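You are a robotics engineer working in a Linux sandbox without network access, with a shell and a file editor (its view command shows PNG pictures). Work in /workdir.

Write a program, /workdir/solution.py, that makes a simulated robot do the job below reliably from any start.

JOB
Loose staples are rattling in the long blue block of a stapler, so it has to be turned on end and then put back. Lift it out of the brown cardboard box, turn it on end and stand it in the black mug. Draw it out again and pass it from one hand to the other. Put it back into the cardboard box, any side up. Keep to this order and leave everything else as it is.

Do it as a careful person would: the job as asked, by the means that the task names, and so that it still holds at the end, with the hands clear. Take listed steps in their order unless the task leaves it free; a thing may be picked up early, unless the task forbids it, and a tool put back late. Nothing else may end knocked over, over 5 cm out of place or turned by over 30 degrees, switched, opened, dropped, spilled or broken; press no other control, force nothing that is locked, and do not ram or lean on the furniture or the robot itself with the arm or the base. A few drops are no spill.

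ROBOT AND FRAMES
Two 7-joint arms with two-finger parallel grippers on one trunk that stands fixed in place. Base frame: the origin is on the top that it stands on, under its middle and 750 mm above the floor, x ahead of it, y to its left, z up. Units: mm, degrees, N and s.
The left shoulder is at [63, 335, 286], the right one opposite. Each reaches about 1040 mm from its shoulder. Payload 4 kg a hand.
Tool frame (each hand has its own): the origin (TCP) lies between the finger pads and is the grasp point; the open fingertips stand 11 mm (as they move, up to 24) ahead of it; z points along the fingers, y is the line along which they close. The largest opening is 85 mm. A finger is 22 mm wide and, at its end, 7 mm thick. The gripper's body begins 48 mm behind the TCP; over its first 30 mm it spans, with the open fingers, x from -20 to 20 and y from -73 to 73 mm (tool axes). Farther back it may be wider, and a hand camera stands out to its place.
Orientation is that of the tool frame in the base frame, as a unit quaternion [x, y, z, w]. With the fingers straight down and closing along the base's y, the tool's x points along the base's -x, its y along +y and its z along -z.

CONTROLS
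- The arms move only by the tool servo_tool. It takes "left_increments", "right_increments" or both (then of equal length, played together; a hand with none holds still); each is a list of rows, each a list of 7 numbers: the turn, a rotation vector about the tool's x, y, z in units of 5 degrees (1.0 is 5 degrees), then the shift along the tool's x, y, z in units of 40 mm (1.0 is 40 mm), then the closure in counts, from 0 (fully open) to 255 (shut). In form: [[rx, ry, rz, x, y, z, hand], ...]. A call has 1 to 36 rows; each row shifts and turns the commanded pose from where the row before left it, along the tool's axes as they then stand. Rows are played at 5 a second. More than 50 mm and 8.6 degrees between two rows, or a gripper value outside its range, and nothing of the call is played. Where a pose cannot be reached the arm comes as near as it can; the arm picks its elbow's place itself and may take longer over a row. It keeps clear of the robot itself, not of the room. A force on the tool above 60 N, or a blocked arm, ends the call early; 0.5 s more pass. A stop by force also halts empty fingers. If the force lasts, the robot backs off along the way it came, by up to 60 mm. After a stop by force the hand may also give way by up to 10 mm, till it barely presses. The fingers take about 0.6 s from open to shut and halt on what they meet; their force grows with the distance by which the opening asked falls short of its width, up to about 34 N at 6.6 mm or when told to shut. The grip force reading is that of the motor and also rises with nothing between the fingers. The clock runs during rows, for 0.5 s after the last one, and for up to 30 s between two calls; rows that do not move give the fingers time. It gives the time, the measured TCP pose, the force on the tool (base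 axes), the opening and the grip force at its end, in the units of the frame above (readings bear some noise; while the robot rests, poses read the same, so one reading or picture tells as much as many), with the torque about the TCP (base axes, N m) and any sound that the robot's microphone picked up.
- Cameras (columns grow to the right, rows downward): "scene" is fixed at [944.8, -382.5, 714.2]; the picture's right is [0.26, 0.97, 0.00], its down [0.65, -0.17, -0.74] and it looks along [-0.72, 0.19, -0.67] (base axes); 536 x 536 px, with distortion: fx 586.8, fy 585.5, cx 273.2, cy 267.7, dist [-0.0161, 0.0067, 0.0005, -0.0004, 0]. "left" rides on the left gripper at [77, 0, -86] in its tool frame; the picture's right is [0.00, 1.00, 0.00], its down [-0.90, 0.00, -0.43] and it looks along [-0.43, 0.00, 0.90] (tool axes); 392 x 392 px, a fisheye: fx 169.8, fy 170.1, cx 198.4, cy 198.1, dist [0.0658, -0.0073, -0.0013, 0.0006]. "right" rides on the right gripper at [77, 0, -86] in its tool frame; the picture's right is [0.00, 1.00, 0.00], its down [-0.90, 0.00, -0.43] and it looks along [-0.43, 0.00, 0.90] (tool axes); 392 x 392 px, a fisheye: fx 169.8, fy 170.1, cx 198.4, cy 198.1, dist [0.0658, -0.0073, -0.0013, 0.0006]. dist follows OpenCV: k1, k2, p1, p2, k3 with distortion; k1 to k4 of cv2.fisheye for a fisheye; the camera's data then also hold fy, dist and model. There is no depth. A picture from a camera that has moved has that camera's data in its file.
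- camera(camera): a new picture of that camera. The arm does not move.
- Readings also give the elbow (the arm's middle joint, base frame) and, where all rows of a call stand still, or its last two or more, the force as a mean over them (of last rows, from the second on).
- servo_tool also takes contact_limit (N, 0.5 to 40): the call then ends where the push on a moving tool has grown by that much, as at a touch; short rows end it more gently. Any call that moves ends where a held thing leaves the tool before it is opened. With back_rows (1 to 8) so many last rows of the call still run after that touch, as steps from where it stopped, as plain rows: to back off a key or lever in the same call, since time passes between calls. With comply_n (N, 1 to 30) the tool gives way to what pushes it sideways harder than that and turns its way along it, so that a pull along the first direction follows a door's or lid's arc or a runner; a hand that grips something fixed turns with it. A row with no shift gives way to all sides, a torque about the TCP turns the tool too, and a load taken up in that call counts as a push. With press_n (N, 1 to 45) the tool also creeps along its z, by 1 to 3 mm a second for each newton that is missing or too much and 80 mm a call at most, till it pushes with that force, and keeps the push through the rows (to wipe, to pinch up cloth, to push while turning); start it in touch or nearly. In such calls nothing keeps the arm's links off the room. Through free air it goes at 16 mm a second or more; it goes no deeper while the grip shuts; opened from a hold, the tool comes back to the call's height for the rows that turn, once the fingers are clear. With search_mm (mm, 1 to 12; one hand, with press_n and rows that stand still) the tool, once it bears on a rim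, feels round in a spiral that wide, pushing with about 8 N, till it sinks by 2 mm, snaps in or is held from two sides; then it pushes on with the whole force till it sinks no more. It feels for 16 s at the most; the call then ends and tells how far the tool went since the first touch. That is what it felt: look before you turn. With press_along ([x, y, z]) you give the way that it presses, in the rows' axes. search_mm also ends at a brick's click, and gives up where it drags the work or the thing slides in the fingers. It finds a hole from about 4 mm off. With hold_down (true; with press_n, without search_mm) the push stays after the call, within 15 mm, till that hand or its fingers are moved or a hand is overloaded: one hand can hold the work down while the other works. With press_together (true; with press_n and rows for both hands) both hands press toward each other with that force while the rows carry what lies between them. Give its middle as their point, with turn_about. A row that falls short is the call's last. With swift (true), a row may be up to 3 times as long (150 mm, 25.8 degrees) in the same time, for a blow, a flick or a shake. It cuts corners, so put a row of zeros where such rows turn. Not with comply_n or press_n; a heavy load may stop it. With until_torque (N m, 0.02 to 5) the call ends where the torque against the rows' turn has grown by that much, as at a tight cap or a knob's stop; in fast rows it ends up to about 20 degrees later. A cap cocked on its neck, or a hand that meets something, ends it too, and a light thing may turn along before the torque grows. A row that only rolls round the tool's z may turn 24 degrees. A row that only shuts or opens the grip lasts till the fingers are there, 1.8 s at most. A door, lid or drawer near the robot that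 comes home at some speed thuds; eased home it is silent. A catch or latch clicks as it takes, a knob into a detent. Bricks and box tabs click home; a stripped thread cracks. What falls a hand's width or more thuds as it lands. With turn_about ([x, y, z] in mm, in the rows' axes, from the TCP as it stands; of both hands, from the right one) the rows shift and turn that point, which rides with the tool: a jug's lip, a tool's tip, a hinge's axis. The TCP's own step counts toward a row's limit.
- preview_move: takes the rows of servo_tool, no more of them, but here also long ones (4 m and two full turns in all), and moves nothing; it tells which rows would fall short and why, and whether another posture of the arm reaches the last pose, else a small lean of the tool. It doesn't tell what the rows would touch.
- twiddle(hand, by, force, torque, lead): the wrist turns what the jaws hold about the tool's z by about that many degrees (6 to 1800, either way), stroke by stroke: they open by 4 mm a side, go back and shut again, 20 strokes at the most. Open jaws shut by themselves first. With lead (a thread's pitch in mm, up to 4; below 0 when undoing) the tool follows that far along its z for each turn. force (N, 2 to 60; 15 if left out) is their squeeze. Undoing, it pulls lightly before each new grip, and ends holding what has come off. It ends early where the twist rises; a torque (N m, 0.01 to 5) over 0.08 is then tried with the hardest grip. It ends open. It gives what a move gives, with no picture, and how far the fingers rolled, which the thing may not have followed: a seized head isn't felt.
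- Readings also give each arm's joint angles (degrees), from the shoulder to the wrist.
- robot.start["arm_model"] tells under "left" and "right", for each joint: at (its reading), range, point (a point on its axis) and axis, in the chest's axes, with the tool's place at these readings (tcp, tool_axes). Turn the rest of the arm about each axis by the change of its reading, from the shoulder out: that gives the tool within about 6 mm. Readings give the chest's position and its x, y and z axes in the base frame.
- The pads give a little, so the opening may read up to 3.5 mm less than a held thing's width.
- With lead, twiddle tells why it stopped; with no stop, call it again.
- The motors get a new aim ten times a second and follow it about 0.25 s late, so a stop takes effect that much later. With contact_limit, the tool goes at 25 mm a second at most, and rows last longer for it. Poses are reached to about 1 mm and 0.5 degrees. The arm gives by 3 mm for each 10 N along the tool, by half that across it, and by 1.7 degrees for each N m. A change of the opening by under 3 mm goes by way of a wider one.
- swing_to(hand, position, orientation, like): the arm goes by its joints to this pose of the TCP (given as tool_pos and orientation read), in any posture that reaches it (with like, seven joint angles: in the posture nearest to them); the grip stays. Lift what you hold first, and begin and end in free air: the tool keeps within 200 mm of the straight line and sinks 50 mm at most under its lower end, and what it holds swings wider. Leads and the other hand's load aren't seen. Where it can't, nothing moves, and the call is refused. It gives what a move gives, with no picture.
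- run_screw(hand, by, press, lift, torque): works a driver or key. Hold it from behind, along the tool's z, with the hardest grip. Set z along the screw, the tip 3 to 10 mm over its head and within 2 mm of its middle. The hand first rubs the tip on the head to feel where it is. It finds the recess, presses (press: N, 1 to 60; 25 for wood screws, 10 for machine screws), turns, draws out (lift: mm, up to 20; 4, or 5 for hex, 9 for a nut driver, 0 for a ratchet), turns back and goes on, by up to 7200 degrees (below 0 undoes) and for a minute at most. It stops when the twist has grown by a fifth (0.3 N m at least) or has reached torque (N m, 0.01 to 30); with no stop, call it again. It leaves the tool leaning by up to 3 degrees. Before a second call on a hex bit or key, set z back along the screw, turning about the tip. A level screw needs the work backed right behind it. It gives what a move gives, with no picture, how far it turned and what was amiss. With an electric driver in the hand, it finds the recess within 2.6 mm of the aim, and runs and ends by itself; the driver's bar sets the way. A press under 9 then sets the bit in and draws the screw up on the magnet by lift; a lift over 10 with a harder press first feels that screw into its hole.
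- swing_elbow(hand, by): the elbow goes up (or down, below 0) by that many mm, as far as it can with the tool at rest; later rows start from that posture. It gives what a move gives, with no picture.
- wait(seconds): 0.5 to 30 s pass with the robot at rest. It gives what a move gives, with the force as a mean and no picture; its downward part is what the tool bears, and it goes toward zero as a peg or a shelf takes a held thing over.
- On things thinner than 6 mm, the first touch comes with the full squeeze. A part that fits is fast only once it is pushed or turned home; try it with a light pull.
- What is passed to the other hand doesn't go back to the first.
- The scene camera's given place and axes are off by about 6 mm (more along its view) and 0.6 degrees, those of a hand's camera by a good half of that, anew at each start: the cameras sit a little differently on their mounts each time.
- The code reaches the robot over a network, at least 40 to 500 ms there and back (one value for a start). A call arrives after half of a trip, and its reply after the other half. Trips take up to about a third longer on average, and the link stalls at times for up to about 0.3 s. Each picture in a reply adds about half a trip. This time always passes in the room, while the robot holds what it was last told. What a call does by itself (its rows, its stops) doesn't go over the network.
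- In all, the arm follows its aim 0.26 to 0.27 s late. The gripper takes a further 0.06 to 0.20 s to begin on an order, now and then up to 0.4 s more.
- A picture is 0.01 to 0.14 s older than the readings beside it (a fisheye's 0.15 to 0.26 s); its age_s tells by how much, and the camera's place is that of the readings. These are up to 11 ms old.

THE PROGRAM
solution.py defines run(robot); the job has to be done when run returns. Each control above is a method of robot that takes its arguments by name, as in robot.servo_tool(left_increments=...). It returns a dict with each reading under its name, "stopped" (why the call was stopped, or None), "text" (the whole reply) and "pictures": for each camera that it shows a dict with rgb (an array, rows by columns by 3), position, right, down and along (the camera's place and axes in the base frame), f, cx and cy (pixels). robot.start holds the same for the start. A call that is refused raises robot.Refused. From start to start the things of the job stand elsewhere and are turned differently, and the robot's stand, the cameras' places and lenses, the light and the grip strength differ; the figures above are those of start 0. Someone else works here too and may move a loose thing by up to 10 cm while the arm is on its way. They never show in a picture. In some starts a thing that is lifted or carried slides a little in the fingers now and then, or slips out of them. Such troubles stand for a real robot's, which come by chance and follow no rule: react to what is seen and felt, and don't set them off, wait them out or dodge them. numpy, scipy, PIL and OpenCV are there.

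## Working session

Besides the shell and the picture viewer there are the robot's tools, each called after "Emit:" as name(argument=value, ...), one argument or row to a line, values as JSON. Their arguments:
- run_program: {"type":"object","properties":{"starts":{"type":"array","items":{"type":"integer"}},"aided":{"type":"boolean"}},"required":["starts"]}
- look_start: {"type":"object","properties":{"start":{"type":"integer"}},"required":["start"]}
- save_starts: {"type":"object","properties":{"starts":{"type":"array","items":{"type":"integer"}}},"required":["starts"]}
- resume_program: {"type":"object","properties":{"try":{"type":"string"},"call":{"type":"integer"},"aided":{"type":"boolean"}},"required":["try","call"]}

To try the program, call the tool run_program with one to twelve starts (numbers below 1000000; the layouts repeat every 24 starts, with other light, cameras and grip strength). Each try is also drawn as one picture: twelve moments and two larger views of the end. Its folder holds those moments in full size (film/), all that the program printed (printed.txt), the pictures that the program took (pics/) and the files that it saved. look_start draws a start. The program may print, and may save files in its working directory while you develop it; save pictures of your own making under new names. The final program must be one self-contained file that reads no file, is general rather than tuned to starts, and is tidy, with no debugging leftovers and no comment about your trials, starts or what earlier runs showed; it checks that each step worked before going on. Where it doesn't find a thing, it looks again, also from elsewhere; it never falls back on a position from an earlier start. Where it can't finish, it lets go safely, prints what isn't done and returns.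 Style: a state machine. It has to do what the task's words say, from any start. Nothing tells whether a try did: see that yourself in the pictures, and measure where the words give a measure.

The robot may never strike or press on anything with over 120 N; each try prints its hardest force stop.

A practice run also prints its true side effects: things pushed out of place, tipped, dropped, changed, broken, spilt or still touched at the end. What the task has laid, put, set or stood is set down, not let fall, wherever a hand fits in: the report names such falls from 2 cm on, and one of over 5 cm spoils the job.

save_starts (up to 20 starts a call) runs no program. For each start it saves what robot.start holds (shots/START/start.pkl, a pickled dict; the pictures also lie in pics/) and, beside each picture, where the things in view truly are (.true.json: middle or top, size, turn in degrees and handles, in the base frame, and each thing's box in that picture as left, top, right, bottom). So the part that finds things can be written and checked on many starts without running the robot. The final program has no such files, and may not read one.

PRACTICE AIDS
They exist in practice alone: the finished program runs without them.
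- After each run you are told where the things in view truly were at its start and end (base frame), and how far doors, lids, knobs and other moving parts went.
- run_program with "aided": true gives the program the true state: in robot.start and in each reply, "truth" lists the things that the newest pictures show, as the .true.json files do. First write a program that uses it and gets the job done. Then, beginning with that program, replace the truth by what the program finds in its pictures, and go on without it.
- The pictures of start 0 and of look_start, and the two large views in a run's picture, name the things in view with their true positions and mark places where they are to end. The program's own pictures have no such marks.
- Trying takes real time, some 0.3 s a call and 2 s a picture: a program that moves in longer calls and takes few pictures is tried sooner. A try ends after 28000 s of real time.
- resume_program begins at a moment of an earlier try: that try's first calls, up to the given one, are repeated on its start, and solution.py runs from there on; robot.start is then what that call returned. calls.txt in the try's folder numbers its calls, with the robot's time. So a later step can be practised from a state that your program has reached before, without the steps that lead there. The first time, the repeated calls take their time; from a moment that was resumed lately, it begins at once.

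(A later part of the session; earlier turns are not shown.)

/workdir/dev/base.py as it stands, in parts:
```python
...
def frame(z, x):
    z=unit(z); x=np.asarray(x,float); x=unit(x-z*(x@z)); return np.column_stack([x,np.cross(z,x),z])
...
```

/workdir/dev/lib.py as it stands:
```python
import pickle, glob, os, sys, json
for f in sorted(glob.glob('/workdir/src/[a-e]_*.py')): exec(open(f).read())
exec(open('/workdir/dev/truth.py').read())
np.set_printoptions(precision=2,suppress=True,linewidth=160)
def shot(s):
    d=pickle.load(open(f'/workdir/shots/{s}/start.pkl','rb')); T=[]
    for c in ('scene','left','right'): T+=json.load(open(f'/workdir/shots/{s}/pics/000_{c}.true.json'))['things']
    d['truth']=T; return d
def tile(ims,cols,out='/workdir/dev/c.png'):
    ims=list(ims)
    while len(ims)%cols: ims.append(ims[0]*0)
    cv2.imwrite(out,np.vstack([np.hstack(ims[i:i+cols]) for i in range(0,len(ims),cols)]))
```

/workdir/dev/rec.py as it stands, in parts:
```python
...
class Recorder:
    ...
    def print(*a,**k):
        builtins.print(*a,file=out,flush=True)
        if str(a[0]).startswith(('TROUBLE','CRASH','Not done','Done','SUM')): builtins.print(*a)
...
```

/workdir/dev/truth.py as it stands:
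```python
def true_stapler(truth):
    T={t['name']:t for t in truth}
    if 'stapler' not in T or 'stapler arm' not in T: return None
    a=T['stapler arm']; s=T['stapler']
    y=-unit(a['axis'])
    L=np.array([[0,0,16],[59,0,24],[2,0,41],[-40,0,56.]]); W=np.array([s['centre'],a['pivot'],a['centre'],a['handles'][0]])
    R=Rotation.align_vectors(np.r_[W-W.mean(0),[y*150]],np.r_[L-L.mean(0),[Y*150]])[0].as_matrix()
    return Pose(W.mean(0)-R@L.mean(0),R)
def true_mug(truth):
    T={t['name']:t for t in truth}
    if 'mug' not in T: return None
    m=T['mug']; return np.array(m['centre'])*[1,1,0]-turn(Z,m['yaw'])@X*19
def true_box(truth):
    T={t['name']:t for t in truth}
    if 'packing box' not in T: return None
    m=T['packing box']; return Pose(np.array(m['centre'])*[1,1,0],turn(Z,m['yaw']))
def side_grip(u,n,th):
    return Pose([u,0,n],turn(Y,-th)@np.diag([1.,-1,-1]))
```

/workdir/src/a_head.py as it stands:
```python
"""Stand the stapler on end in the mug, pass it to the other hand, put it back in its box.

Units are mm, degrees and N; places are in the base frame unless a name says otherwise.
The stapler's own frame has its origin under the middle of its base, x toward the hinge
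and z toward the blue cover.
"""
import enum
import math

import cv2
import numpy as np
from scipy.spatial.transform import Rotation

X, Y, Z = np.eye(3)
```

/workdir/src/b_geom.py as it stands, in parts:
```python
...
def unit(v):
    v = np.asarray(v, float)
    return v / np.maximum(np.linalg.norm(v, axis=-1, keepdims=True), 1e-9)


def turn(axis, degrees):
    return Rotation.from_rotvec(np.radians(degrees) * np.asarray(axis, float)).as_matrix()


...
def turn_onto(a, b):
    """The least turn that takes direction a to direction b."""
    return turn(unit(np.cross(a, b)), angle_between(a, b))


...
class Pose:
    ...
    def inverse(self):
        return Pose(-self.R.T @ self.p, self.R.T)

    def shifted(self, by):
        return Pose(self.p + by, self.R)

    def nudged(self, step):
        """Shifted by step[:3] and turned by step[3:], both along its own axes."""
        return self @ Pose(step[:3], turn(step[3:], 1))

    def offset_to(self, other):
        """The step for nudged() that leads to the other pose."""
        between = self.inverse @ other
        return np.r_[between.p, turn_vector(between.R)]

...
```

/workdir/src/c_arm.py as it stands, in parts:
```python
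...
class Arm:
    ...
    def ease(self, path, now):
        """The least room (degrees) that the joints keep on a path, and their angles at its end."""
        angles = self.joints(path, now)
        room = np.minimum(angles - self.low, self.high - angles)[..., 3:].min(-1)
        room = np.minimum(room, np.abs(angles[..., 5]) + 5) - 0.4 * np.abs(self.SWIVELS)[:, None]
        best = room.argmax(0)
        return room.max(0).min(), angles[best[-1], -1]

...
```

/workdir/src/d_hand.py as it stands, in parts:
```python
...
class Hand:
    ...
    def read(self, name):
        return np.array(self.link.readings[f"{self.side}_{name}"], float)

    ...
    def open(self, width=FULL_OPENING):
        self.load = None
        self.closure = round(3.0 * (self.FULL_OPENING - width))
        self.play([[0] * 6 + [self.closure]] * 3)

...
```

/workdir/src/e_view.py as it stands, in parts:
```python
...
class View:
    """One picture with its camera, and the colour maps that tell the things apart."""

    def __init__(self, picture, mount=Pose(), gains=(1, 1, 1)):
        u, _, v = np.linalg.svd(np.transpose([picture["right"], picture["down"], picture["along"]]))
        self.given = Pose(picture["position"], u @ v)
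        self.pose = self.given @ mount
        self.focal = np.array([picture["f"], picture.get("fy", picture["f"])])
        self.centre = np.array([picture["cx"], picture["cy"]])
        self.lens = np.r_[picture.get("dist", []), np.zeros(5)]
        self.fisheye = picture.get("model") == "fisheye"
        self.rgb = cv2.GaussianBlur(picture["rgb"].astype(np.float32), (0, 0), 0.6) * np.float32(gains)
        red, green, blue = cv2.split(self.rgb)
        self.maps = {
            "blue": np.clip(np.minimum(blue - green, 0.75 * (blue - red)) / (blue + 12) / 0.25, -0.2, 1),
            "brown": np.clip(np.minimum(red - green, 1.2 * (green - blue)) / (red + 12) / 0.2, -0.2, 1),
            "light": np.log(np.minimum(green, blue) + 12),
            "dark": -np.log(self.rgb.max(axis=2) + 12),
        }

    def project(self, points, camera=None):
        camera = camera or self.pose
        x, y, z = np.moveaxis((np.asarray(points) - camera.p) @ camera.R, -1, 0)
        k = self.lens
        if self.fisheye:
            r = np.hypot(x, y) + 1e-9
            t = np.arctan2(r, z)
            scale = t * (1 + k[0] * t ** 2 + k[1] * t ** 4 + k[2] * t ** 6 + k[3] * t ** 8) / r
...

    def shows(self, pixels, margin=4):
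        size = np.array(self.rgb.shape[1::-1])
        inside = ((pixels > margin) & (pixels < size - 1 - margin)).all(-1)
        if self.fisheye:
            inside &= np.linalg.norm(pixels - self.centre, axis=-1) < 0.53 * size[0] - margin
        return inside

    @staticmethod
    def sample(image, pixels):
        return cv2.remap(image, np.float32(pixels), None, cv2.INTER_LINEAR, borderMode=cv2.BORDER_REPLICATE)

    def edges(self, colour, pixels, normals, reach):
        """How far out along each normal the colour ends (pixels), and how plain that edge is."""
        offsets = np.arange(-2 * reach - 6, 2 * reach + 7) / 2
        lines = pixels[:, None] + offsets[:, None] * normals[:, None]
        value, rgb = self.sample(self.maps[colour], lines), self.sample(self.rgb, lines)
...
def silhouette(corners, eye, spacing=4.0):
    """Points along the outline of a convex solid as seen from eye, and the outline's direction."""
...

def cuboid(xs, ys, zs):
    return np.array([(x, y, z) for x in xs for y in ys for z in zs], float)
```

```bash
cd /workdir && python3 - <<'EOF'
s=open('src/c_arm.py').read()
s=s.replace('''        room = np.minimum(angles - self.low, self.high - angles)[..., 3:].min(-1)
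        room = np.minimum(room, np.abs(angles[..., 5]) + 5) - 0.4 * np.abs(self.SWIVELS)[:, None]
''','''        room = np.minimum(angles - self.low, self.high - angles)[..., [1, 3, 4, 5, 6]].min(-1)
        room = np.minimum(room, np.abs(angles[..., [1, 5]]).min(-1) + 10)
        room -= 0.4 * np.abs(self.SWIVELS)[:, None]
''')
open('src/c_arm.py','w').write(s)
EOF
cat > src/b_shapes.py <<'EOF'


# ------------------------------------------------------------------ the things and their shapes

def cuboid(xs, ys, zs):
    return np.array([(x, y, z) for x in xs for y in ys for z in zs], float)


def circle(radius, height, count=36):
    return turn(Z * np.linspace(0, 360, count, endpoint=False)[:, None], 1) @ X * radius + Z * height


def cover_corners():
    stations = [  # along the stapler, half width, lower edge, crown
        (-67.5, 7.4, 43.8, 56.7), (-65.8, 11.0, 46.1, 57.4), (-62.6, 14.8, 47.3, 57.9),
        (-54.9, 16.4, 47.6, 58.5), (-39.5, 17.4, 46.8, 59.4), (-18.5, 17.7, 45.2, 58.9),
        (2.5, 17.4, 43.7, 56.9), (23.5, 17.4, 41.5, 52.8), (44.5, 17.2, 37.9, 47.4),
        (59.9, 16.7, 34.8, 43.7), (67.6, 16.2, 33.0, 41.8), (70.8, 12.9, 31.7, 40.6),
        (72.5, 7.8, 30.4, 39.0)]
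    section = [(1, 0), (1, 0.51), (0.9, 0.81), (0.54, 0.97)]
    return np.array([(x, side * half * across, low + (crown - low) * up)
                     for x, half, low, crown in stations for across, up in section for side in (1, -1)])


def gripper_parts(opening):
    """The hand as convex parts in its tool frame; the fingers come first."""
    inner = opening / 2
    fingers = [cuboid(xs, side * np.array(ys), zs) for side in (1, -1) for xs, ys, zs in (
        ((-11, 11), (inner, inner + 9), (-18, 24)),
        ((-14, 14), (inner, inner + 26), (-45, -15)),
        ((-20, 20), (inner, min(73, inner + 42)), (-95, -42)))]
    body = [np.vstack([circle(44, z, 12) for z in (-330, -85)]),
            cuboid((-60, -38), (-22, 22), (-127, -82)),
            cuboid((38, 76), (-45, 45), (-185, -128)),
            cuboid((40, 98), (-14, 14), (-125, -84))]
    return fingers + body


class Shape(typing.NamedTuple):
    corners: np.ndarray
    colour: str


BOX_HALF, BOX_HEIGHT, BOX_FLOOR, BOX_WALL = np.array([95.0, 62.5]), 50.0, 4.0, 3.0
MUG_RADIUS, MUG_HEIGHT, MUG_FLOOR = 39.0, 95.0, 7.0
STAPLER_HALF_LENGTH, STAPLER_HALF_WIDTH = 75.0, 19.0

BOX = Shape(cuboid((-BOX_HALF[0], BOX_HALF[0]), (-BOX_HALF[1], BOX_HALF[1]), (0, BOX_HEIGHT)), "brown")
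RIM = Shape(circle(37.5, MUG_HEIGHT - 1), "light")
COVER = Shape(cover_corners(), "blue")
BASE = Shape(cuboid((-75, 75), (-19, 19), (0, 10)), "dark")
EOF
sed -i 's/^import math$/import math\nimport typing/' src/a_head.py
python3 - <<'EOF'
s=open('/workdir/src/e_view.py').read()
s=s[:s.index('\n\ndef cuboid')]
s=s.replace('''    def __init__(self, picture, mount=Pose(), gains=(1, 1, 1)):
''','''    def __init__(self, picture, mount=Pose(), gains=(1, 1, 1), blinds=()):
''')
s=s.replace('''            "dark": -np.log(self.rgb.max(axis=2) + 12),
        }
''','''            "dark": -np.log(self.rgb.max(axis=2) + 12),
        }
        self.open = np.zeros(red.shape, np.uint8)
        self.open[5:-5, 5:-5] = 1
        if self.fisheye:
            rows, columns = np.indices(red.shape)
            self.open[np.hypot(columns - self.centre[0], rows - self.centre[1]) > 0.51 * len(red)] = 0
        for part in blinds:
            cv2.fillConvexPoly(self.open, cv2.convexHull(np.int32(self.project(part))), 0)
''')
a=s.index('    def shows('); b=s.index('    @staticmethod')
s=s[:a]+'''    def shows(self, pixels):
        columns, rows = np.moveaxis(np.clip(pixels, 0, len(self.open) - 1).astype(int), -1, 0)
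        return self.open[rows, columns] > 0

'''+s[b:]
open('/workdir/src/e_view.py','w').write(s)
EOF
cat > src/f_fit.py <<'EOF'


class Guess:
    """Where a shape may be. doubt: by how much it may be shifted and turned along the frame's axes.

    Its outline counts only above the given height.
    """

    def __init__(self, shape, pose, doubt, frame=None, above=-np.inf):
        self.shape, self.pose, self.above = shape, pose, above
        self.doubt, self.frame = np.array(doubt, float), frame or pose

    def varied(self, amounts):
        return self.frame.nudged(amounts * self.doubt) @ self.frame.inverse @ self.pose


def trace(view, camera, shape, pose, reach, above=-np.inf):
    """The visible outline: its points, their pixels and normals, the offsets and weights of edges."""
    points, along = silhouette(pose(shape.corners), camera.p)
    pixels = view.project(points, camera)
    normals = unit(view.project(points + 0.1 * along, camera) - pixels)[:, ::-1] * [1, -1]
    offsets, weights = view.edges(shape.colour, pixels, normals, reach)
    seen = view.shows(pixels) & (points[:, 2] > above)
    return points[seen], pixels[seen], normals[seen], offsets[seen], weights[seen]


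def support(view, shape, pose, above=-np.inf):
    """The share of the outline that the picture bears out."""
    *_, offsets, weights = trace(view, view.pose, shape, pose, 4, above)
    return float((np.minimum(2 * weights, 1) / (1 + (offsets / 1.6) ** 4)).sum() / max(len(offsets), 15))


def fit(views, guesses, mount_doubt=np.zeros(6), reaches=(14, 9, 6, 4, 3)):
    """Lay the outlines onto the pictures' edges; gives the poses, and the camera's shift on its mount."""
    amounts = np.zeros(6 * len(guesses) + 6)

    def unpack(amounts):
        poses = [guess.varied(amounts[6 * i:6 * i + 6]) for i, guess in enumerate(guesses)]
        return poses, Pose().nudged(amounts[-6:] * mount_doubt)

    def misses(amounts):
        poses, shift = unpack(amounts)
        return np.concatenate([((view.project(poses[i](own), view.pose @ shift) - edge) * normals).sum(1)
                               for view, i, own, edge, normals, _ in matches])

    free = np.nonzero(np.concatenate([guess.doubt for guess in guesses] + [mount_doubt]))[0]
    for reach in reaches:
        (poses, shift), matches = unpack(amounts), []
        for view in views:
            for i, (guess, pose) in enumerate(zip(guesses, poses)):
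                points, pixels, normals, offsets, weights = trace(
                    view, view.pose @ shift, guess.shape, pose, reach, guess.above)
                matches.append((view, i, pose.inverse(points), pixels + normals * offsets[:, None],
                                normals, weights))
        weights = np.concatenate([match[-1] for match in matches])
        miss = misses(amounts)
        slopes = np.transpose([misses(amounts + 0.01 * step) - miss for step in np.eye(len(amounts))[free]])
        slopes, change = slopes / 0.01, np.zeros(len(free))
        for _ in range(6):
            trust = weights / (1 + ((miss + slopes @ change) / (0.3 * reach)) ** 2) ** 2 / (0.5 * reach) ** 2
            change = -np.linalg.solve(slopes.T @ (slopes * trust[:, None]) + np.eye(len(free)),
                                      slopes.T @ (trust * miss) + amounts[free])
        amounts[free] += change
    return unpack(amounts)


def likely_places(view, shape, height, count):
    """Where the picture, laid out at that height, looks most like the shape from above."""
    cell, span = 4.0, np.arange(-120.0, 121.0, 4.0)
    ground = np.stack(np.meshgrid(np.arange(80, 960, cell), np.arange(-720, 720, cell), [height]), -1)[:, :, 0]
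    pixels = view.project(ground)
    seen = np.float32(view.shows(pixels))
    colour = view.sample(view.maps[shape.colour], pixels) * seen
    best, headings = np.zeros(seen.shape), np.zeros(seen.shape)
    for heading in [0] if shape is RIM else range(0, 180, 12):
        inner = np.zeros((len(span),) * 2, np.uint8)
        outline = (shape.corners @ turn(Z, heading).T)[:, :2] / cell + len(span) // 2
        cv2.fillConvexPoly(inner, cv2.convexHull(np.int32(outline.round())), 1)
        outer = cv2.dilate(inner, cv2.getStructuringElement(cv2.MORPH_ELLIPSE, (11, 11))) - inner
        (within, around), (seen_within, seen_around) = (
            [cv2.filter2D(layer, -1, np.float32(mask / mask.sum())) for mask in (inner, outer)]
            for layer in (colour, seen))
        score = within / (seen_within + 1e-3) - around / (seen_around + 1e-3)
        score *= (seen_within > 0.6) & (seen_around > 0.5)
        headings[score > best] = heading
        best = np.maximum(best, score)
    rows, columns = np.nonzero((best == cv2.dilate(best, np.ones((15, 15)))) & (best > 0.1))
    order = np.argsort(-best[rows, columns])[:count]
    return [Pose(ground[r, c] * [1, 1, 0], turn(Z, headings[r, c])) for r, c in zip(rows[order], columns[order])]
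EOF
sed -i "s/src\/\[a-e\]_/src\/[a-f]_/" dev/lib.py
cat >> dev/lib.py <<'EOF'
def hand_pose(st,side): return Pose(st[side+'_tool_pos'],Rotation.from_quat(st[side+'_orientation']).as_matrix())
def balance(pic):
    v=View(pic); g=np.stack(np.meshgrid(np.arange(250,700,5.),np.arange(-400,100,5.),[0.]),-1)[:,:,0]
    px=v.project(g); c=v.sample(v.rgb,px)[v.shows(px)&((px[...,1]<230)|(not v.fisheye))]; cl=np.median(c,0); return np.clip(cl.mean()/cl,.8,1.25)
def mkview(e,mount=Pose(),gains=(1,1,1)):
    cam=e['cam']; bl=[]
    if cam!='scene':
        P=hand_pose(e['state'],cam); bl=[P(p) for p in gripper_parts(e['state'][cam+'_opening'])[:6]]+[P(cuboid((-25,25),(-40,40),(-95,-72)))]
    return View(e['reply']['pictures'][cam],mount,gains,bl)
def draw(v,items,size=392):
    im=np.clip(v.rgb,0,255).astype(np.uint8)[...,::-1].copy(); im[v.open==0]//=2
    k=size/len(im); im=cv2.resize(im,(size,size))
    for shape,pose,col in items:
        pts,_=silhouette(pose(shape.corners),v.pose.p,3)
        for p in (v.project(pts)+.5)*k-.5: cv2.circle(im,tuple(int(round(x)) for x in p),0,col,-1)
    return im
EOF
cat > dev/t5.py <<'EOF'
exec(open('/workdir/dev/lib.py').read())
import time
xs,nq=pickle.load(open('dev/shape.pkl','rb')); ref=xs[nq:].reshape(-1,6)[40:]
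runs=sorted(glob.glob('/workdir/runs/009_*')); ims=[]; MO={}
for k,r in enumerate(runs):
    L=pickle.load(open(r+'/log.pkl','rb')); B=true_box(L[0]['reply']['truth']); S=B.shifted(Z*4)
    E=[e for e in L[1:] if e['note'] in('box','pre','at') and e['cam']=='right']
    if len(E)<3: continue
    g=balance(E[0]['reply']['pictures']['right']); V=[mkview(e,gains=g) for e in E]
    t=time.time()
    b=likely_places(V[0],BOX,50,3); s=likely_places(V[0],COVER,55,3)
    b0=b[0]; s0=Pose(s[0].p+Z*4,s[0].R if s[0].R[1,0]>0 else s[0].R@turn(Z,180))
    (b1,s1),m=fit(V,[Guess(BOX,b0,[15,15,0,0,0,8]),Guess(COVER,s0,[15,15,0,0,0,8])],np.array([3,3,5,.5,.5,.5]))
    for v in V: v.pose=v.given@m
    MO[r]=(m,g)
    print(r[-7:],'%.1f'%(time.time()-t),(b0.p-B.p)[:2],(s0.p-S.p)[:2],'|',(b1.p-B.p)[:2],S.offset_to(s1)[[0,1,5]],'m',Pose().offset_to(m)-ref[k],np.array([support(v,sh,p) for v in V for sh,p in((BOX,b1),(COVER,s1))]))
    if k<2: ims+=[draw(v,[(BOX,b1,(0,255,0)),(COVER,s1,(0,0,255))],500) for v in V]
tile(ims,3); pickle.dump({k:(m.p,m.R,g) for k,(m,g) in MO.items()},open('dev/mo.pkl','wb'))
EOF
python3 dev/t5.py
```

```text
_start1 0.9 [-314.  482.] [2. 6.] | [-319.39  479.63] [0.04 1.44 0.05] m [-1.95 -1.92 -0.19 -0.72  0.3   0.03] [0.06 1.   0.   1.   0.   1.  ]
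start10 0.9 [-300.  486.] [0. 2.] | [-310.38  476.12] [ 0.27  0.74 -0.14] m [-0.68 -1.98 -0.28 -0.56  0.    0.17] [0.17 1.   0.   1.   0.   1.  ]
start11 0.9 [-306.  466.] [-6.  2.] | [-309.06  471.8 ] [ 0.38 -0.02  0.21] m [ 0.16 -0.2   0.37  0.05 -0.05 -0.18] [0.22 1.   0.   1.   0.   1.  ]
start12 1.2 [-292.  462.] [-4.  2.] | [-298.07  469.29] [0.66 0.08 0.09] m [-0.04 -1.04  0.04 -0.18  0.04 -0.2 ] [0.21 1.   0.   1.   0.   1.  ]
_start2 1.0 [  12. -398.] [ 0. -6.] | [  10.53 -397.73] [-1.2  -0.02  0.34] m [-0.23  3.28  0.32  0.71  0.16 -0.35] [0.15 1.   0.   1.   0.   1.  ]
_start3 1.0 [-294.  498.] [6. 6.] | [-302.6   493.34] [ 0.48  0.01 -0.47] m [ 0.31 -0.93  0.11 -0.18 -0.18  0.45] [0.1 1.  0.  1.  0.  1. ]
_start4 1.1 [  54. -392.] [2. 0.] | [  57.07 -400.21] [0.75 0.24 0.11] m [ 0.03 -2.01 -0.1  -0.45 -0.1  -0.12] [0.12 1.   0.   1.   0.   1.  ]
_start7 1.1 [-296.  480.] [ 4. -4.] | [-301.18  476.05] [-0.45 -1.1  -0.16] m [ 1.57  2.74  0.43  0.81 -0.18  0.11] [0.18 1.   0.   1.   0.   0.99]
_start9 1.2 [-260. -522.] [-4.  2.] | [-249.77 -514.54] [-0.66  0.33  0.04] m [-0.8   1.46  0.44  0.25  0.2  -0.04] [0.35 1.   0.   1.   0.   0.99]
```

View /workdir/dev/c.png

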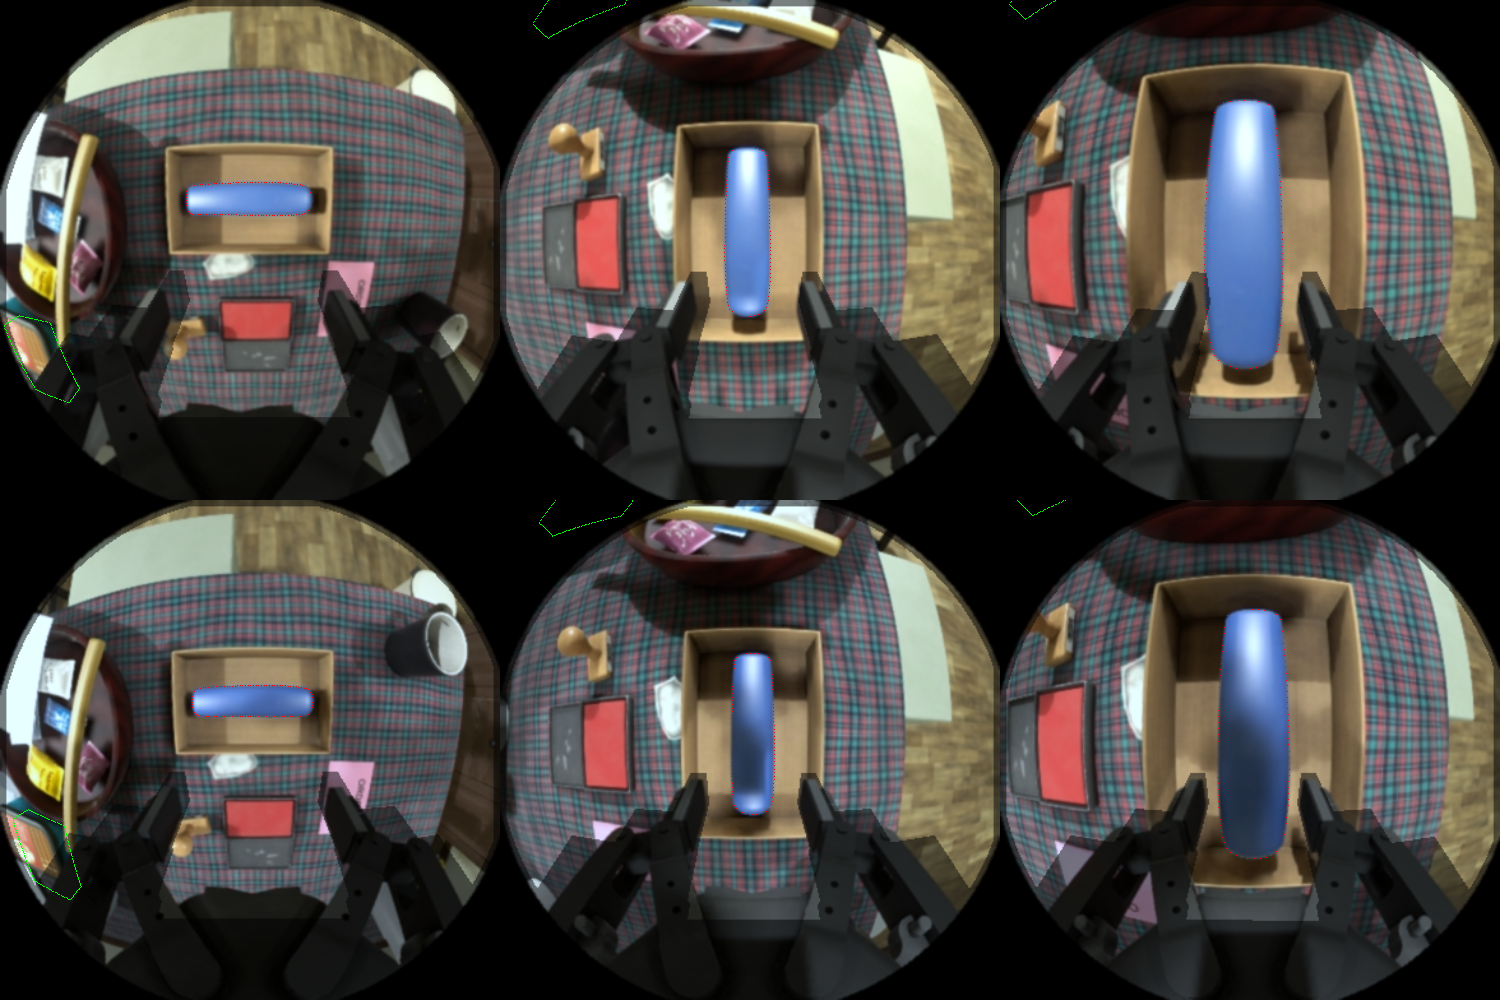

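```bash
cd /workdir && cat > dev/t6.py <<'EOF'
exec(open('/workdir/dev/lib.py').read())
ims=[]
for s in (1,2,7,9):
    L=pickle.load(open(f'runs/009_start{s}/log.pkl','rb'))
    e=[e for e in L[1:] if e['note']=='box'][0]
    g=balance(e['reply']['pictures']['right']); v=mkview(e,gains=g)
    B=true_box(L[0]['reply']['truth'])
    px=v.project(B([[[x,y,4] for x in (-60,0,60) for y in (-45,45)]]))
    print(g,v.sample(v.rgb,px)[0].round().tolist())
    ims+=[draw(v,[],300),cv2.resize(cv2.cvtColor(np.uint8(np.clip(v.maps['brown'],0,1)*255),cv2.COLOR_GRAY2BGR),(300,300))]
tile(ims,4)
EOF
python3 dev/t6.py
```

```text
[0.95 1.02 1.03] [[173.0, 145.0, 103.0], [161.0, 136.0, 97.0], [178.0, 152.0, 111.0], [187.0, 159.0, 113.0], [107.0, 88.0, 65.0], [107.0, 88.0, 61.0]]
[0.9  1.03 1.1 ] [[167.0, 146.0, 106.0], [153.0, 134.0, 98.0], [161.0, 141.0, 106.0], [170.0, 148.0, 110.0], [108.0, 93.0, 70.0], [106.0, 89.0, 65.0]]
[0.9  1.01 1.12] [[171.0, 147.0, 108.0], [121.0, 101.0, 75.0], [164.0, 141.0, 108.0], [161.0, 138.0, 104.0], [100.0, 82.0, 63.0], [92.0, 76.0, 56.0]]
[0.93 1.   1.08] [[156.0, 134.0, 99.0], [141.0, 122.0, 90.0], [171.0, 148.0, 112.0], [172.0, 149.0, 110.0], [98.0, 83.0, 64.0], [101.0, 83.0, 62.0]]
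```

View /workdir/dev/c.png

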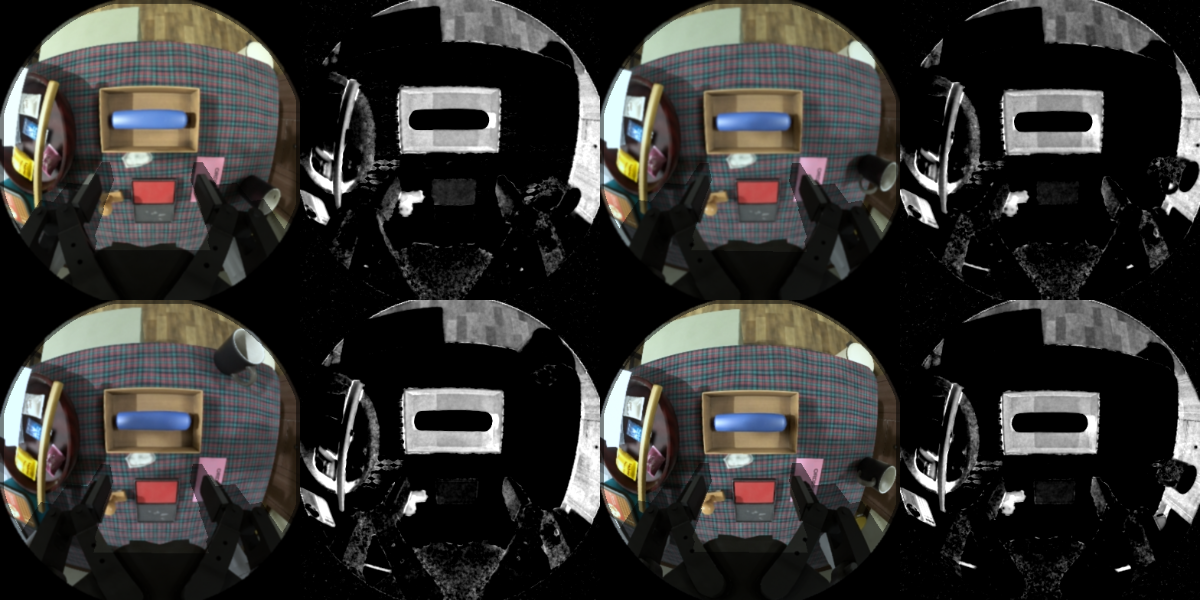

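```bash
cd /workdir && python3 - <<'EOF'
s=open('/workdir/src/f_fit.py').read()
s=s.replace('''        outer = cv2.dilate(inner, cv2.getStructuringElement(cv2.MORPH_ELLIPSE, (11, 11))) - inner
''','''        band = cv2.getStructuringElement(cv2.MORPH_ELLIPSE, (11, 11))
        inner, outer = inner - cv2.erode(inner, band), cv2.dilate(inner, band) - inner
''')
s=s.replace("seen = np.float32(view.shows(pixels))","seen = np.float32(view.shows(pixels) & (unit(view.pose.p - ground)[..., 2] > 0.45))")
open('/workdir/src/f_fit.py','w').write(s)
EOF
python3 dev/t5.py
cat > dev/t7.py <<'EOF'
exec(open('/workdir/dev/lib.py').read())
# mug + box search in scene and start pictures
def search(v,shape,h,doubt):
    out=[]
    for p in likely_places(v,shape,h,5):
        q=fit([v],[Guess(shape,p,doubt)],reaches=(6,4,3))[0][0]; out.append((support(v,shape,q),q))
    return out
for s in range(0,24):
    d=shot(s); M=true_mug(d['truth']); B=true_box(d['truth']); line=f'{s}'
    for cam in ('scene','right'):
        e=dict(cam=cam,state=d,reply=d); v=mkview(e,gains=balance(d['pictures'][cam]))
        for nm,sh,h,T,db in (('m',RIM,94,M,[15,15,0,0,0,0]),('b',BOX,50,B.p,[15,15,0,0,0,8])):
            if T is None: continue
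            r=search(v,sh,h,db); ok=[(i,round(a,2),round(np.linalg.norm(q.p-T))) for i,(a,q) in enumerate(r) if np.linalg.norm(q.p-T)<25]; bad=max([0]+[round(a,2) for a,q in r if np.linalg.norm(q.p-T)>=25])
            line+=f' | {cam[0]}{nm} {ok[:1]} {bad}'
    print(line)
EOF
python3 dev/t7.py
```

```text
_start1 1.1 [2. 6.] [2. 6.] | [-1.29 -0.26] [0.15 1.58 0.1 ] m [-2.05 -1.99 -0.27 -0.71  0.27 -0.03] [0.92 1.   0.86 1.   0.89 1.  ]
start10 1.1 [0. 6.] [0. 2.] | [-0.4   0.17] [0.36 0.8  0.07] m [-0.87 -1.88 -0.42 -0.53  0.07 -0.03] [0.89 1.   0.89 1.   0.91 1.  ]
start11 0.9 [-6.  6.] [-6.  2.] | [0.11 0.4 ] [ 0.36 -0.02  0.29] m [ 0.25 -0.56 -0.06 -0.08 -0.07 -0.26] [0.92 1.   0.88 1.   0.93 1.  ]
start12 0.9 [-4.  2.] [-4.  2.] | [0.07 0.43] [0.64 0.16 0.17] m [-0.14 -0.49 -0.43 -0.07  0.04 -0.28] [0.75 1.   0.77 1.   0.94 0.98]
_start2 1.0 [ 0. -2.] [ 0. -6.] | [-0.01 -1.72] [-1.34  0.17  0.33] m [-0.44  3.68  0.08  0.74  0.16 -0.33] [0.83 1.   0.83 1.   0.89 0.99]
_start3 1.0 [6. 6.] [6. 6.] | [0.26 0.06] [ 0.42  0.09 -0.34] m [ 0.21 -0.59 -0.13 -0.11 -0.15  0.33] [0.91 1.   0.84 1.   0.96 0.99]
_start4 0.9 [2. 4.] [2. 0.] | [-0.03  0.83] [0.89 0.13 0.15] m [ 0.2  -2.19 -0.25 -0.46 -0.12 -0.17] [0.95 1.   0.93 1.   0.93 1.  ]
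_start7 0.9 [ 0. -4.] [ 4. -4.] | [ 1.17 -0.46] [-0.39 -1.07 -0.07] m [ 1.53  2.58  0.17  0.76 -0.18  0.02] [0.91 1.   0.87 1.   0.95 0.99]
_start9 1.0 [-4.  6.] [-4.  2.] | [ 0.1  -0.57] [-0.55 -0.    0.17] m [-0.33  1.65  0.02  0.36  0.15 -0.15] [0.94 1.   0.84 1.   0.91 0.99]
0 | sm [(2, 0.66, 5)] 0.53 | sb [(0, 0.95, 3)] 0.34 | rm [] 0.77 | rb [] 0.57
1 | sm [(0, 0.53, 17)] 0.46 | sb [(0, 0.75, 6)] 0.5 | rm [] 0.82 | rb [(0, 0.9, 3)] 0.55
2 | sm [(0, 0.83, 9)] 0.47 | sb [(0, 0.87, 10)] 0.29 | rm [(0, 0.64, 3)] 0.48 | rb [(1, 0.81, 8)] 0.54
3 | sm [(1, 0.68, 1)] 0.47 | sb [(0, 0.98, 3)] 0.25 | rm [] 0.65 | rb [(0, 0.91, 4)] 0.27
4 | sm [(0, 0.61, 11)] 0.52 | sb [(0, 0.89, 8)] 0.22 | rm [(0, 0.59, 5)] 0.49 | rb [(0, 0.53, 24)] 0.38
5 | sm [(0, 0.61, 14)] 0.42 | sb [(0, 0.96, 12)] 0.34 | rm [(4, 0.81, 6)] 0.63 | rb [(0, 0.94, 3)] 0.47
6 | sm [(0, 0.68, 25)] 0.43 | sb [(0, 0.96, 13)] 0.6 | rm [] 0.95 | rb [(0, 0.9, 3)] 0.49
7 | sm [] 0.44 | sb [] 0.89 | rm [] 0.79 | rb [(0, 0.55, 20)] 0.45
8 | sm [(0, 0.74, 3)] 0.53 | sb [(1, 0.88, 3)] 0.4 | rm [(0, 0.64, 0)] 0.69 | rb [(0, 0.83, 6)] 0.31
9 | sm [(0, 0.73, 4)] 0.49 | sb [(0, 0.96, 4)] 0.49 | rm [(1, 0.8, 9)] 0.93 | rb [] 0.41
10 | sm [(2, 0.69, 4)] 0.81 | sb [(0, 0.98, 9)] 0.74 | rm [(2, 0.76, 4)] 0.51 | rb [(0, 0.93, 2)] 0.37
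11 | sm [(0, 0.89, 19)] 0.48 | sb [(1, 0.95, 15)] 0.49 | rm [] 0.81 | rb [(0, 0.93, 7)] 0.45
12 | sm [(0, 0.72, 6)] 0.5 | sb [(0, 0.9, 4)] 0.22 | rm [(1, 0.7, 1)] 0.5 | rb [(0, 0.75, 4)] 0.43
13 | sm [(0, 0.66, 4)] 0.48 | sb [(1, 0.97, 5)] 0.33 | rm [(2, 0.88, 8)] 0.67 | rb [(0, 0.94, 6)] 0.41
14 | sm [] 0.67 | sb [(0, 0.67, 13)] 0.19 | rm [] 0.69 | rb [(0, 0.96, 5)] 0.35
15 | sm [] 0.59 | sb [(0, 0.96, 7)] 0.39 | rm [] 0.68 | rb [(0, 0.86, 5)] 0.51
16 | sm [(0, 0.75, 11)] 0.52 | sb [(0, 0.95, 8)] 0.33 | rm [] 0.71 | rb [] 0.54
17 | sm [(1, 0.67, 3)] 0.48 | sb [(0, 0.88, 3)] 0.42 | rm [] 0.69 | rb [(0, 0.95, 4)] 0.46
18 | sm [(0, 0.83, 6)] 0.67 | sb [(1, 0.74, 7)] 0.36 | rm [(1, 0.84, 8)] 0.78 | rb [(0, 0.82, 7)] 0.37
19 | sm [(1, 0.66, 6)] 0.51 | sb [(0, 0.87, 3)] 0.3 | rm [] 0.54 | rb [(0, 0.88, 4)] 0.43
20 | sm [(0, 0.68, 24)] 0.5 | sb [(0, 0.7, 9)] 0.55 | rm [(2, 0.75, 4)] 0.67 | rb [(0, 0.84, 6)] 0.39
21 | sm [(0, 0.62, 14)] 0.52 | sb [(0, 0.82, 15)] 0.38 | rm [] 0.54 | rb [(0, 0.89, 6)] 0.58
22 | sm [] 0.53 | sb [(0, 0.61, 16)] 0.36 | rm [] 0.69 | rb [(0, 0.95, 2)] 0.42
23 | sm [(0, 0.69, 8)] 0.54 | sb [(0, 0.97, 7)] 0.33 | rm [] 0.86 | rb [(0, 0.96, 5)] 0.44
```

```bash
cd /workdir && cat >> src/f_fit.py <<'EOF'


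def blackness(view, mug):
    """How plainly (0 to 1) a black wall shows under a light opening at this place."""
    facing = turn_onto(X, (view.pose.p - mug.p) * [1, 1, 0])
    arc = circle(MUG_RADIUS, 0)[np.arange(-5, 6)] @ facing.T
    wall = view.project(mug.p + np.vstack([arc + Z * height for height in (25, 45, 65)]))
    mouth = view.project(mug(np.vstack([circle(radius, MUG_HEIGHT, 12) for radius in (15, 28)])))
    inside, outside = (np.median(view.sample(-view.maps["dark"], pixels[None])) for pixels in (mouth, wall))
    black = np.clip((math.log(85) - outside) / 0.3, 0, 1)
    return float(np.clip((inside - outside - 0.2) / 0.4, 0, 1) * black * (view.shows(wall).mean() > 0.3))
EOF
cat > dev/t7.py <<'EOF'
exec(open('/workdir/dev/lib.py').read())
def search(v,shape,h,doubt):
    out=[]
    for p in likely_places(v,shape,h,8):
        q=fit([v],[Guess(shape,p,doubt)],reaches=(6,4,3))[0][0]; out.append((support(v,shape,q)*blackness(v,q),q))
    return out
for s in range(0,40):
    d=shot(s); M=true_mug(d['truth']); B=true_box(d['truth']); line=f'{s}'
    for cam in ('scene','right'):
        e=dict(cam=cam,state=d,reply=d); v=mkview(e,gains=balance(d['pictures'][cam]))
        for nm,sh,h,T,db in (('m',RIM,94,M,[15,15,0,0,0,0]),):
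            if T is None: continue
            r=search(v,sh,h,db); ok=[(i,round(a,2),round(np.linalg.norm(q.p-T))) for i,(a,q) in enumerate(r) if np.linalg.norm(q.p-T)<35]; bad=max([0]+[round(a,2) for a,q in r if np.linalg.norm(q.p-T)>=35])
            line+=f' {cam[0]} {ok[:1]} {bad}'
    print(line,end='\n' if s%2 else ' || ')
EOF
python3 dev/t7.py
cat > dev/t8.py <<'EOF'
exec(open('/workdir/dev/lib.py').read())
MO=pickle.load(open('dev/mo.pkl','rb')); ims=[]
for r,(p,R,g) in MO.items():
    L=pickle.load(open(r+'/log.pkl','rb')); m=Pose(p,R); line=r[-7:]; l2='   '
    for e in L[1:]:
        if e['cam']!='right': continue
        v=mkview(e,m,g); T=e['reply']['truth']; M=true_mug(T); S=true_stapler(T); H=hand_pose(e['state'],'right')
        if e['note'] in('mug','hover','hover2','out') and M is not None:
            q=fit([v],[Guess(RIM,Pose(M+[5,-5,0]),[12,12,1,0,0,0])])[0][0]
            line+=f" {e['note'][:5]} {(q.p-M)[:2].round(1)} {support(v,RIM,q):.2f} {blackness(v,q):.1f}"
            if e['note']=='hover2': im=draw(v,[(RIM,q,(0,255,0))],480)
        if e['note'] in('lift','hover2','out','offer') and S is not None:
            G=side_grip(-44,50,22) if e['note'] in('lift','hover2') else side_grip(-46,52,45)
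            q=fit([v],[Guess(COVER,H@G.inverse,[8,1,8,1,12,1],H)])[0][0]
            l2+=f" {e['note'][:5]} {(S.inverse(q([70,0,20]))-[70,0,20]).round(1)} {S.offset_to(q)[4]:.1f} {support(v,COVER,q):.2f}"
            if e['note']=='hover2' and len(ims)<6 and 'start1' not in r:
                pts,_=silhouette(q(COVER.corners),v.pose.p,3)
                for p_ in (v.project(pts)+.5)*480/392-.5: cv2.circle(im,tuple(int(round(x)) for x in p_),0,(0,0,255),-1)
                ims.append(im[:400,90:390])
    print(line); print(l2)
tile(ims,6)
EOF
python3 dev/t8.py
```

```text
0 s [(2, 0.66, 5)] 0.53 r [] 0.46 || 1 s [(0, 0.53, 17)] 0 r [] 0.73
2 s [(0, 0.83, 9)] 0.35 r [(0, 0.0, 3)] 0.03 || 3 s [(1, 0.68, 1)] 0.4 r [] 0.27
4 s [(0, 0.61, 11)] 0.31 r [(0, 0.0, 5)] 0 || 5 s [(0, 0.61, 14)] 0.18 r [(4, 0.81, 6)] 0.63
6 s [(0, 0.68, 25)] 0 r [(5, 0.73, 6)] 0.61 || 7 s [(7, 0.63, 26)] 0.39 r [] 0.79
8 s [(0, 0.74, 3)] 0.5 r [(0, 0.64, 0)] 0.69 || 9 s [(0, 0.73, 4)] 0.22 r [(1, 0.28, 9)] 0.19
10 s [(2, 0.69, 4)] 0.44 r [(2, 0.76, 4)] 0 || 11 s [(0, 0.89, 19)] 0 r [] 0.36
12 s [(0, 0.72, 6)] 0.27 r [(1, 0.03, 1)] 0.5 || 13 s [(0, 0.66, 4)] 0.6 r [(2, 0.88, 8)] 0.67
14 s [(0, 0.67, 27)] 0.31 r [] 0.3 || 15 s [] 0.51 r [] 0.37
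16 s [(0, 0.75, 11)] 0.29 r [] 0.71 || 17 s [(1, 0.67, 3)] 0.41 r [] 0.35
18 s [(0, 0.83, 6)] 0.25 r [(1, 0.84, 8)] 0.3 || 19 s [(1, 0.66, 6)] 0.1 r [(5, 0.7, 5)] 0
20 s [(0, 0.68, 24)] 0 r [(2, 0.75, 4)] 0 || 21 s [(0, 0.62, 14)] 0.11 r [] 0.01
22 s [] 0.53 r [] 0.69 || 23 s [(0, 0.69, 8)] 0.41 r [] 0.41
24 s [(0, 0.56, 11)] 0.64 r [(3, 0.45, 4)] 0.73 || 25 s [(0, 0.73, 11)] 0.41 r [] 0.41
26 s [(1, 0.75, 3)] 0.6 r [] 0.46 || 27 s [(4, 0.79, 9)] 0.6 r [] 0.68
28 s [(1, 0.67, 9)] 0.25 r [(2, 0.26, 4)] 0.43 || 29 s [(1, 0.71, 13)] 0.59 r [(1, 0.92, 4)] 0.65
30 s [(1, 0.62, 9)] 0 r [(2, 0.58, 7)] 0.5 || 31 s [(0, 0.67, 4)] 0.59 r [(0, 0.91, 12)] 0.34
32 s [(0, 0.76, 1)] 0.36 r [(2, 0.03, 2)] 0.46 || 33 s [(0, 0.57, 25)] 0.63 r [] 0.67
34 s [(0, 0.73, 3)] 0.27 r [(2, 0.69, 4)] 0.55 || 35 s [(1, 0.96, 4)] 0.6 r [] 0.46
36 s [(0, 0.57, 15)] 0.39 r [(1, 0.62, 3)] 0.17 || 37 s [(2, 0.72, 14)] 0.19 r [(1, 0.85, 4)] 0.64
38 s [(0, 0.71, 7)] 0.27 r [(3, 0.3, 2)] 0.76 || 39 s [(3, 0.71, 5)] 0.58 r [] 0
_start1 mug [-0.6 -2.1] 0.66 0.0 hover [-2.3 -2.4] 0.58 0.0 hover [-2.2 -1. ] 0.56 1.0 hover [-2.3 -1.9] 0.56 1.0 out [-1.3 -2.6] 0.58 1.0
    lift [0.6 2.1 0.6] -0.6 0.99 hover [ 0.2  2.5 -2.5] 0.8 0.95 hover [-0.   2.3 -2.5] 0.8 0.96 out [-0.2  1.8 -2.1] 1.8 0.96 offer [-0.3  1.1 -1. ] 0.9 0.90
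start10 mug [2.9 1.1] 0.69 0.0 hover [ 1.  -0.2] 0.64 0.0 hover [0.9 1. ] 0.59 1.0 hover [1.3 0. ] 0.58 1.0 out [1.3 0.5] 0.62 1.0
    lift [0.9 1.5 0.4] -0.1 0.97 hover [ 0.6  0.  -1.4] 1.2 0.99 hover [ 0.2 -0.  -1.5] 1.1 0.99 out [-0.3 -0.4  0. ] -0.2 0.97 offer [0.1 0.3 1.3] -0.8 0.95
start11 mug [ 0.2 -0.9] 0.64 0.0
   
start12 mug [-1.2 -2.5] 0.63 0.0 hover [-1.6  1.2] 0.61 0.0 hover [-1.9  1. ] 0.62 1.0 hover [-1.   0.2] 0.58 1.0 out [-2.2  1.4] 0.66 1.0
    lift [0.4 0.3 2.1] -1.5 0.96 hover [ 0.7 -0.1 -1.7] 0.3 0.98 hover [ 0.3  0.  -1.8] 0.4 0.98 out [ 0.3  0.4 -0.1] -0.9 0.99 offer [-0.6 -0.2  0.1] 0.1 0.89
_start2 mug [-1.8  1.4] 0.62 0.0 hover [-1.  -0.8] 0.55 0.0 hover [-1.3 -1.1] 0.53 1.0 hover [-0.8 -1.3] 0.54 1.0 out [-0.8 -0.2] 0.58 1.0
    lift [-0.6  0.3 -1.1] 1.1 0.96 hover [-1.   0.5 -1.8] -0.3 0.94 hover [-0.5  0.1 -1.6] -0.4 0.94 out [-0.7  0.1 -2.2] 3.0 0.93 offer [-1.5  0.4 -0.3] -0.4 0.94
_start3 mug [ 3.6 -0.2] 0.65 0.0
    lift [0.3 0.  4. ] -2.1 0.97
_start4 mug [3.3 0.3] 0.65 0.0 hover [1.1 1. ] 0.61 1.0 hover [1.1 0.5] 0.57 1.0 hover [1.3 0.5] 0.57 1.0 out [0.9 1.7] 0.61 1.0
    lift [1.3 0.2 0.3] 0.4 0.96 hover [-0.  1.  0.] 0.3 0.98 hover [ 0.1  0.7 -0.6] 0.4 0.96 out [-0.2  0.6  0.4] 0.6 0.99 offer [-0.   0.   0.7] 0.2 0.96
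_start7 mug [1.7 0.6] 0.70 0.0 hover [-0.2 -0.2] 0.54 0.0 hover [ 0.3 -0.6] 0.57 1.0 hover [ 0.9 -1.1] 0.54 1.0 out [0.1 0.1] 0.59 1.0
    lift [ 0.1 -1.6 -0.1] -0.0 1.00 hover [-0.4 -0.9 -1.7] 0.4 0.98 hover [-0.2 -0.6 -2.4] 1.0 0.98 out [-0.7 -1.3 -1.5] 0.9 0.98 offer [-0.3 -1.   0.6] -0.2 0.98
_start9 mug [-0.2  1.9] 0.71 0.0 hover [-0.6  0.4] 0.65 0.0 hover [-0.7 -0.2] 0.64 1.0 hover [-0.2 -0.2] 0.64 1.0 out [-0.3  0.7] 0.68 1.0
    lift [-0.3  0.3  0.3] 0.5 0.95 hover [-0.2  0.6 -1.9] 0.5 0.95 hover [-0.2  0.1 -1.5] 0.2 0.97 out [-0.8  0.7 -0.9] 0.5 0.96 offer [-1.   0.6  0.2] 0.0 0.94
```

View /workdir/dev/c.png

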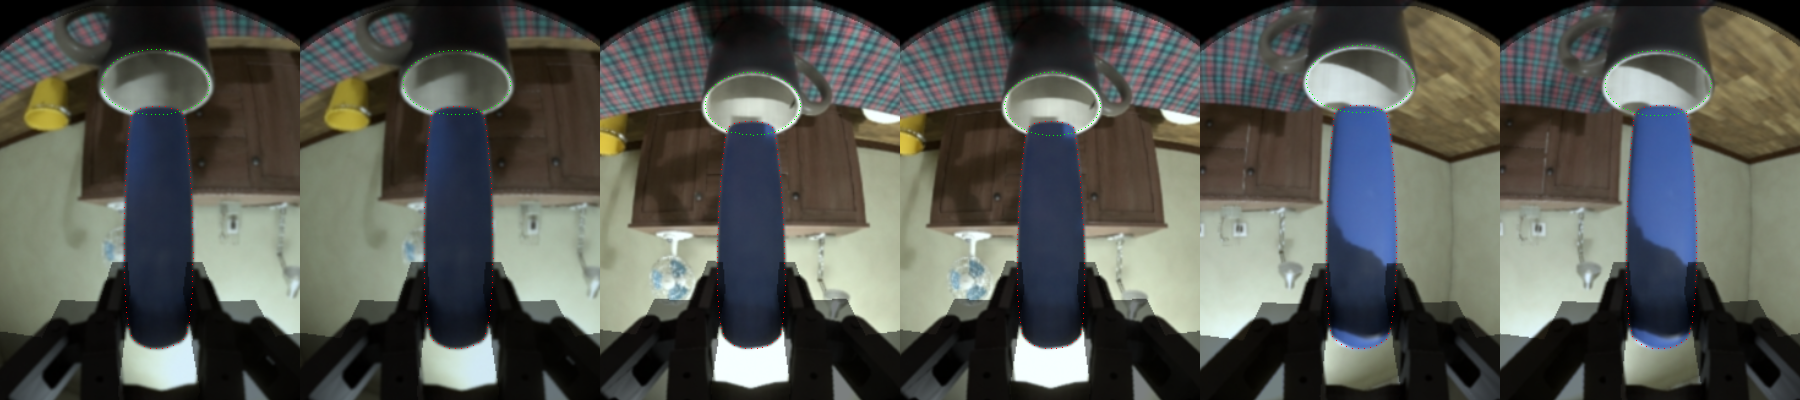

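```bash
cd /workdir && cat > dev/t9.py <<'EOF'
exec(open('/workdir/dev/lib.py').read())
MO=pickle.load(open('dev/mo.pkl','rb')); D=[]
for r,(p,R,g) in MO.items():
    L=pickle.load(open(r+'/log.pkl','rb')); m=Pose(p,R)
    for e in L[1:]:
        M=true_mug(e['reply']['truth'])
        if e['cam']=='right' and e['note'] in('mug','hover','hover2','out') and M is not None: D.append((e['note'],mkview(e,m,g),M))
for rad in (38.5,39,39.5,40,40.5):
  for shape in ([94,94],[93,95],[94.5,95]):
    sh=Shape(np.vstack([circle(rad,shape[0]),circle(rad-.3,shape[1])]),'light'); out={}
    for n,v,M in D:
        q=fit([v],[Guess(sh,Pose(M+[5,-5,0]),[12,12,1,0,0,0])],reaches=(9,5,3))[0][0]; d=unit((M-v.pose.p)*[1,1,0])
        out.setdefault(n,[]).append([support(v,sh,q),(q.p-M)@d,q.p[2]])
    print(rad,shape,*[f'{n} {np.mean(x,0)}' for n,x in out.items()])
EOF
python3 dev/t9.py
```

```text
38.5 [94, 94] mug [ 0.98 -0.07  0.74] hover [0.87 1.2  0.72] hover2 [0.73 1.34 0.49] out [0.76 0.94 0.35]
38.5 [93, 95] mug [ 0.96 -0.08  0.74] hover [0.94 1.76 0.78] hover2 [0.79 2.05 0.66] out [0.79 1.52 0.44]
38.5 [94.5, 95] mug [ 0.98 -0.1   0.71] hover [0.91 0.88 0.79] hover2 [0.78 0.86 0.61] out [0.78 0.64 0.37]
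39 [94, 94] mug [ 0.99 -0.11  0.37] hover [0.94 1.87 0.7 ] hover2 [0.8  1.95 0.55] out [0.8  1.59 0.36]
39 [93, 95] mug [ 0.99 -0.11  0.52] hover [0.95 2.57 0.29] hover2 [0.81 2.89 0.32] out [0.8  2.17 0.29]
39 [94.5, 95] mug [ 1.   -0.11  0.28] hover [0.95 1.62 0.52] hover2 [0.81 1.59 0.47] out [0.8  1.32 0.31]
39.5 [94, 94] mug [ 1.   -0.09 -0.22] hover [0.94 2.69 0.17] hover2 [0.81 2.78 0.28] out [0.81 2.33 0.09]
39.5 [93, 95] mug [ 1.   -0.11 -0.06] hover [ 0.94  3.44 -0.37] hover2 [ 0.82  3.86 -0.2 ] out [ 0.81  2.9  -0.14]
39.5 [94.5, 95] mug [ 0.99 -0.1  -0.32] hover [ 0.94  2.48 -0.11] hover2 [ 0.81  2.54 -0.01] out [ 0.8   2.03 -0.03]
40 [94, 94] mug [ 0.99 -0.05 -0.73] hover [ 0.94  3.5  -0.45] hover2 [ 0.81  3.71 -0.24] out [ 0.8   2.99 -0.32]
40 [93, 95] mug [ 0.99 -0.09 -0.63] hover [ 0.92  4.21 -0.82] hover2 [ 0.81  4.79 -0.64] out [ 0.8   3.62 -0.5 ]
40 [94.5, 95] mug [ 0.98 -0.04 -0.78] hover [ 0.92  3.22 -0.68] hover2 [ 0.81  3.48 -0.53] out [ 0.8   2.71 -0.43]
40.5 [94, 94] mug [ 0.88  0.22 -0.65] hover [ 0.89  4.08 -0.81] hover2 [ 0.8   4.57 -0.68] out [ 0.77  3.52 -0.49]
40.5 [93, 95] mug [ 0.93  0.01 -0.75] hover [ 0.83  4.71 -0.8 ] hover2 [ 0.76  5.48 -0.78] out [ 0.74  4.14 -0.49]
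40.5 [94.5, 95] mug [ 0.84  0.21 -0.57] hover [ 0.85  3.67 -0.8 ] hover2 [ 0.77  4.15 -0.78] out [ 0.75  3.15 -0.49]
```

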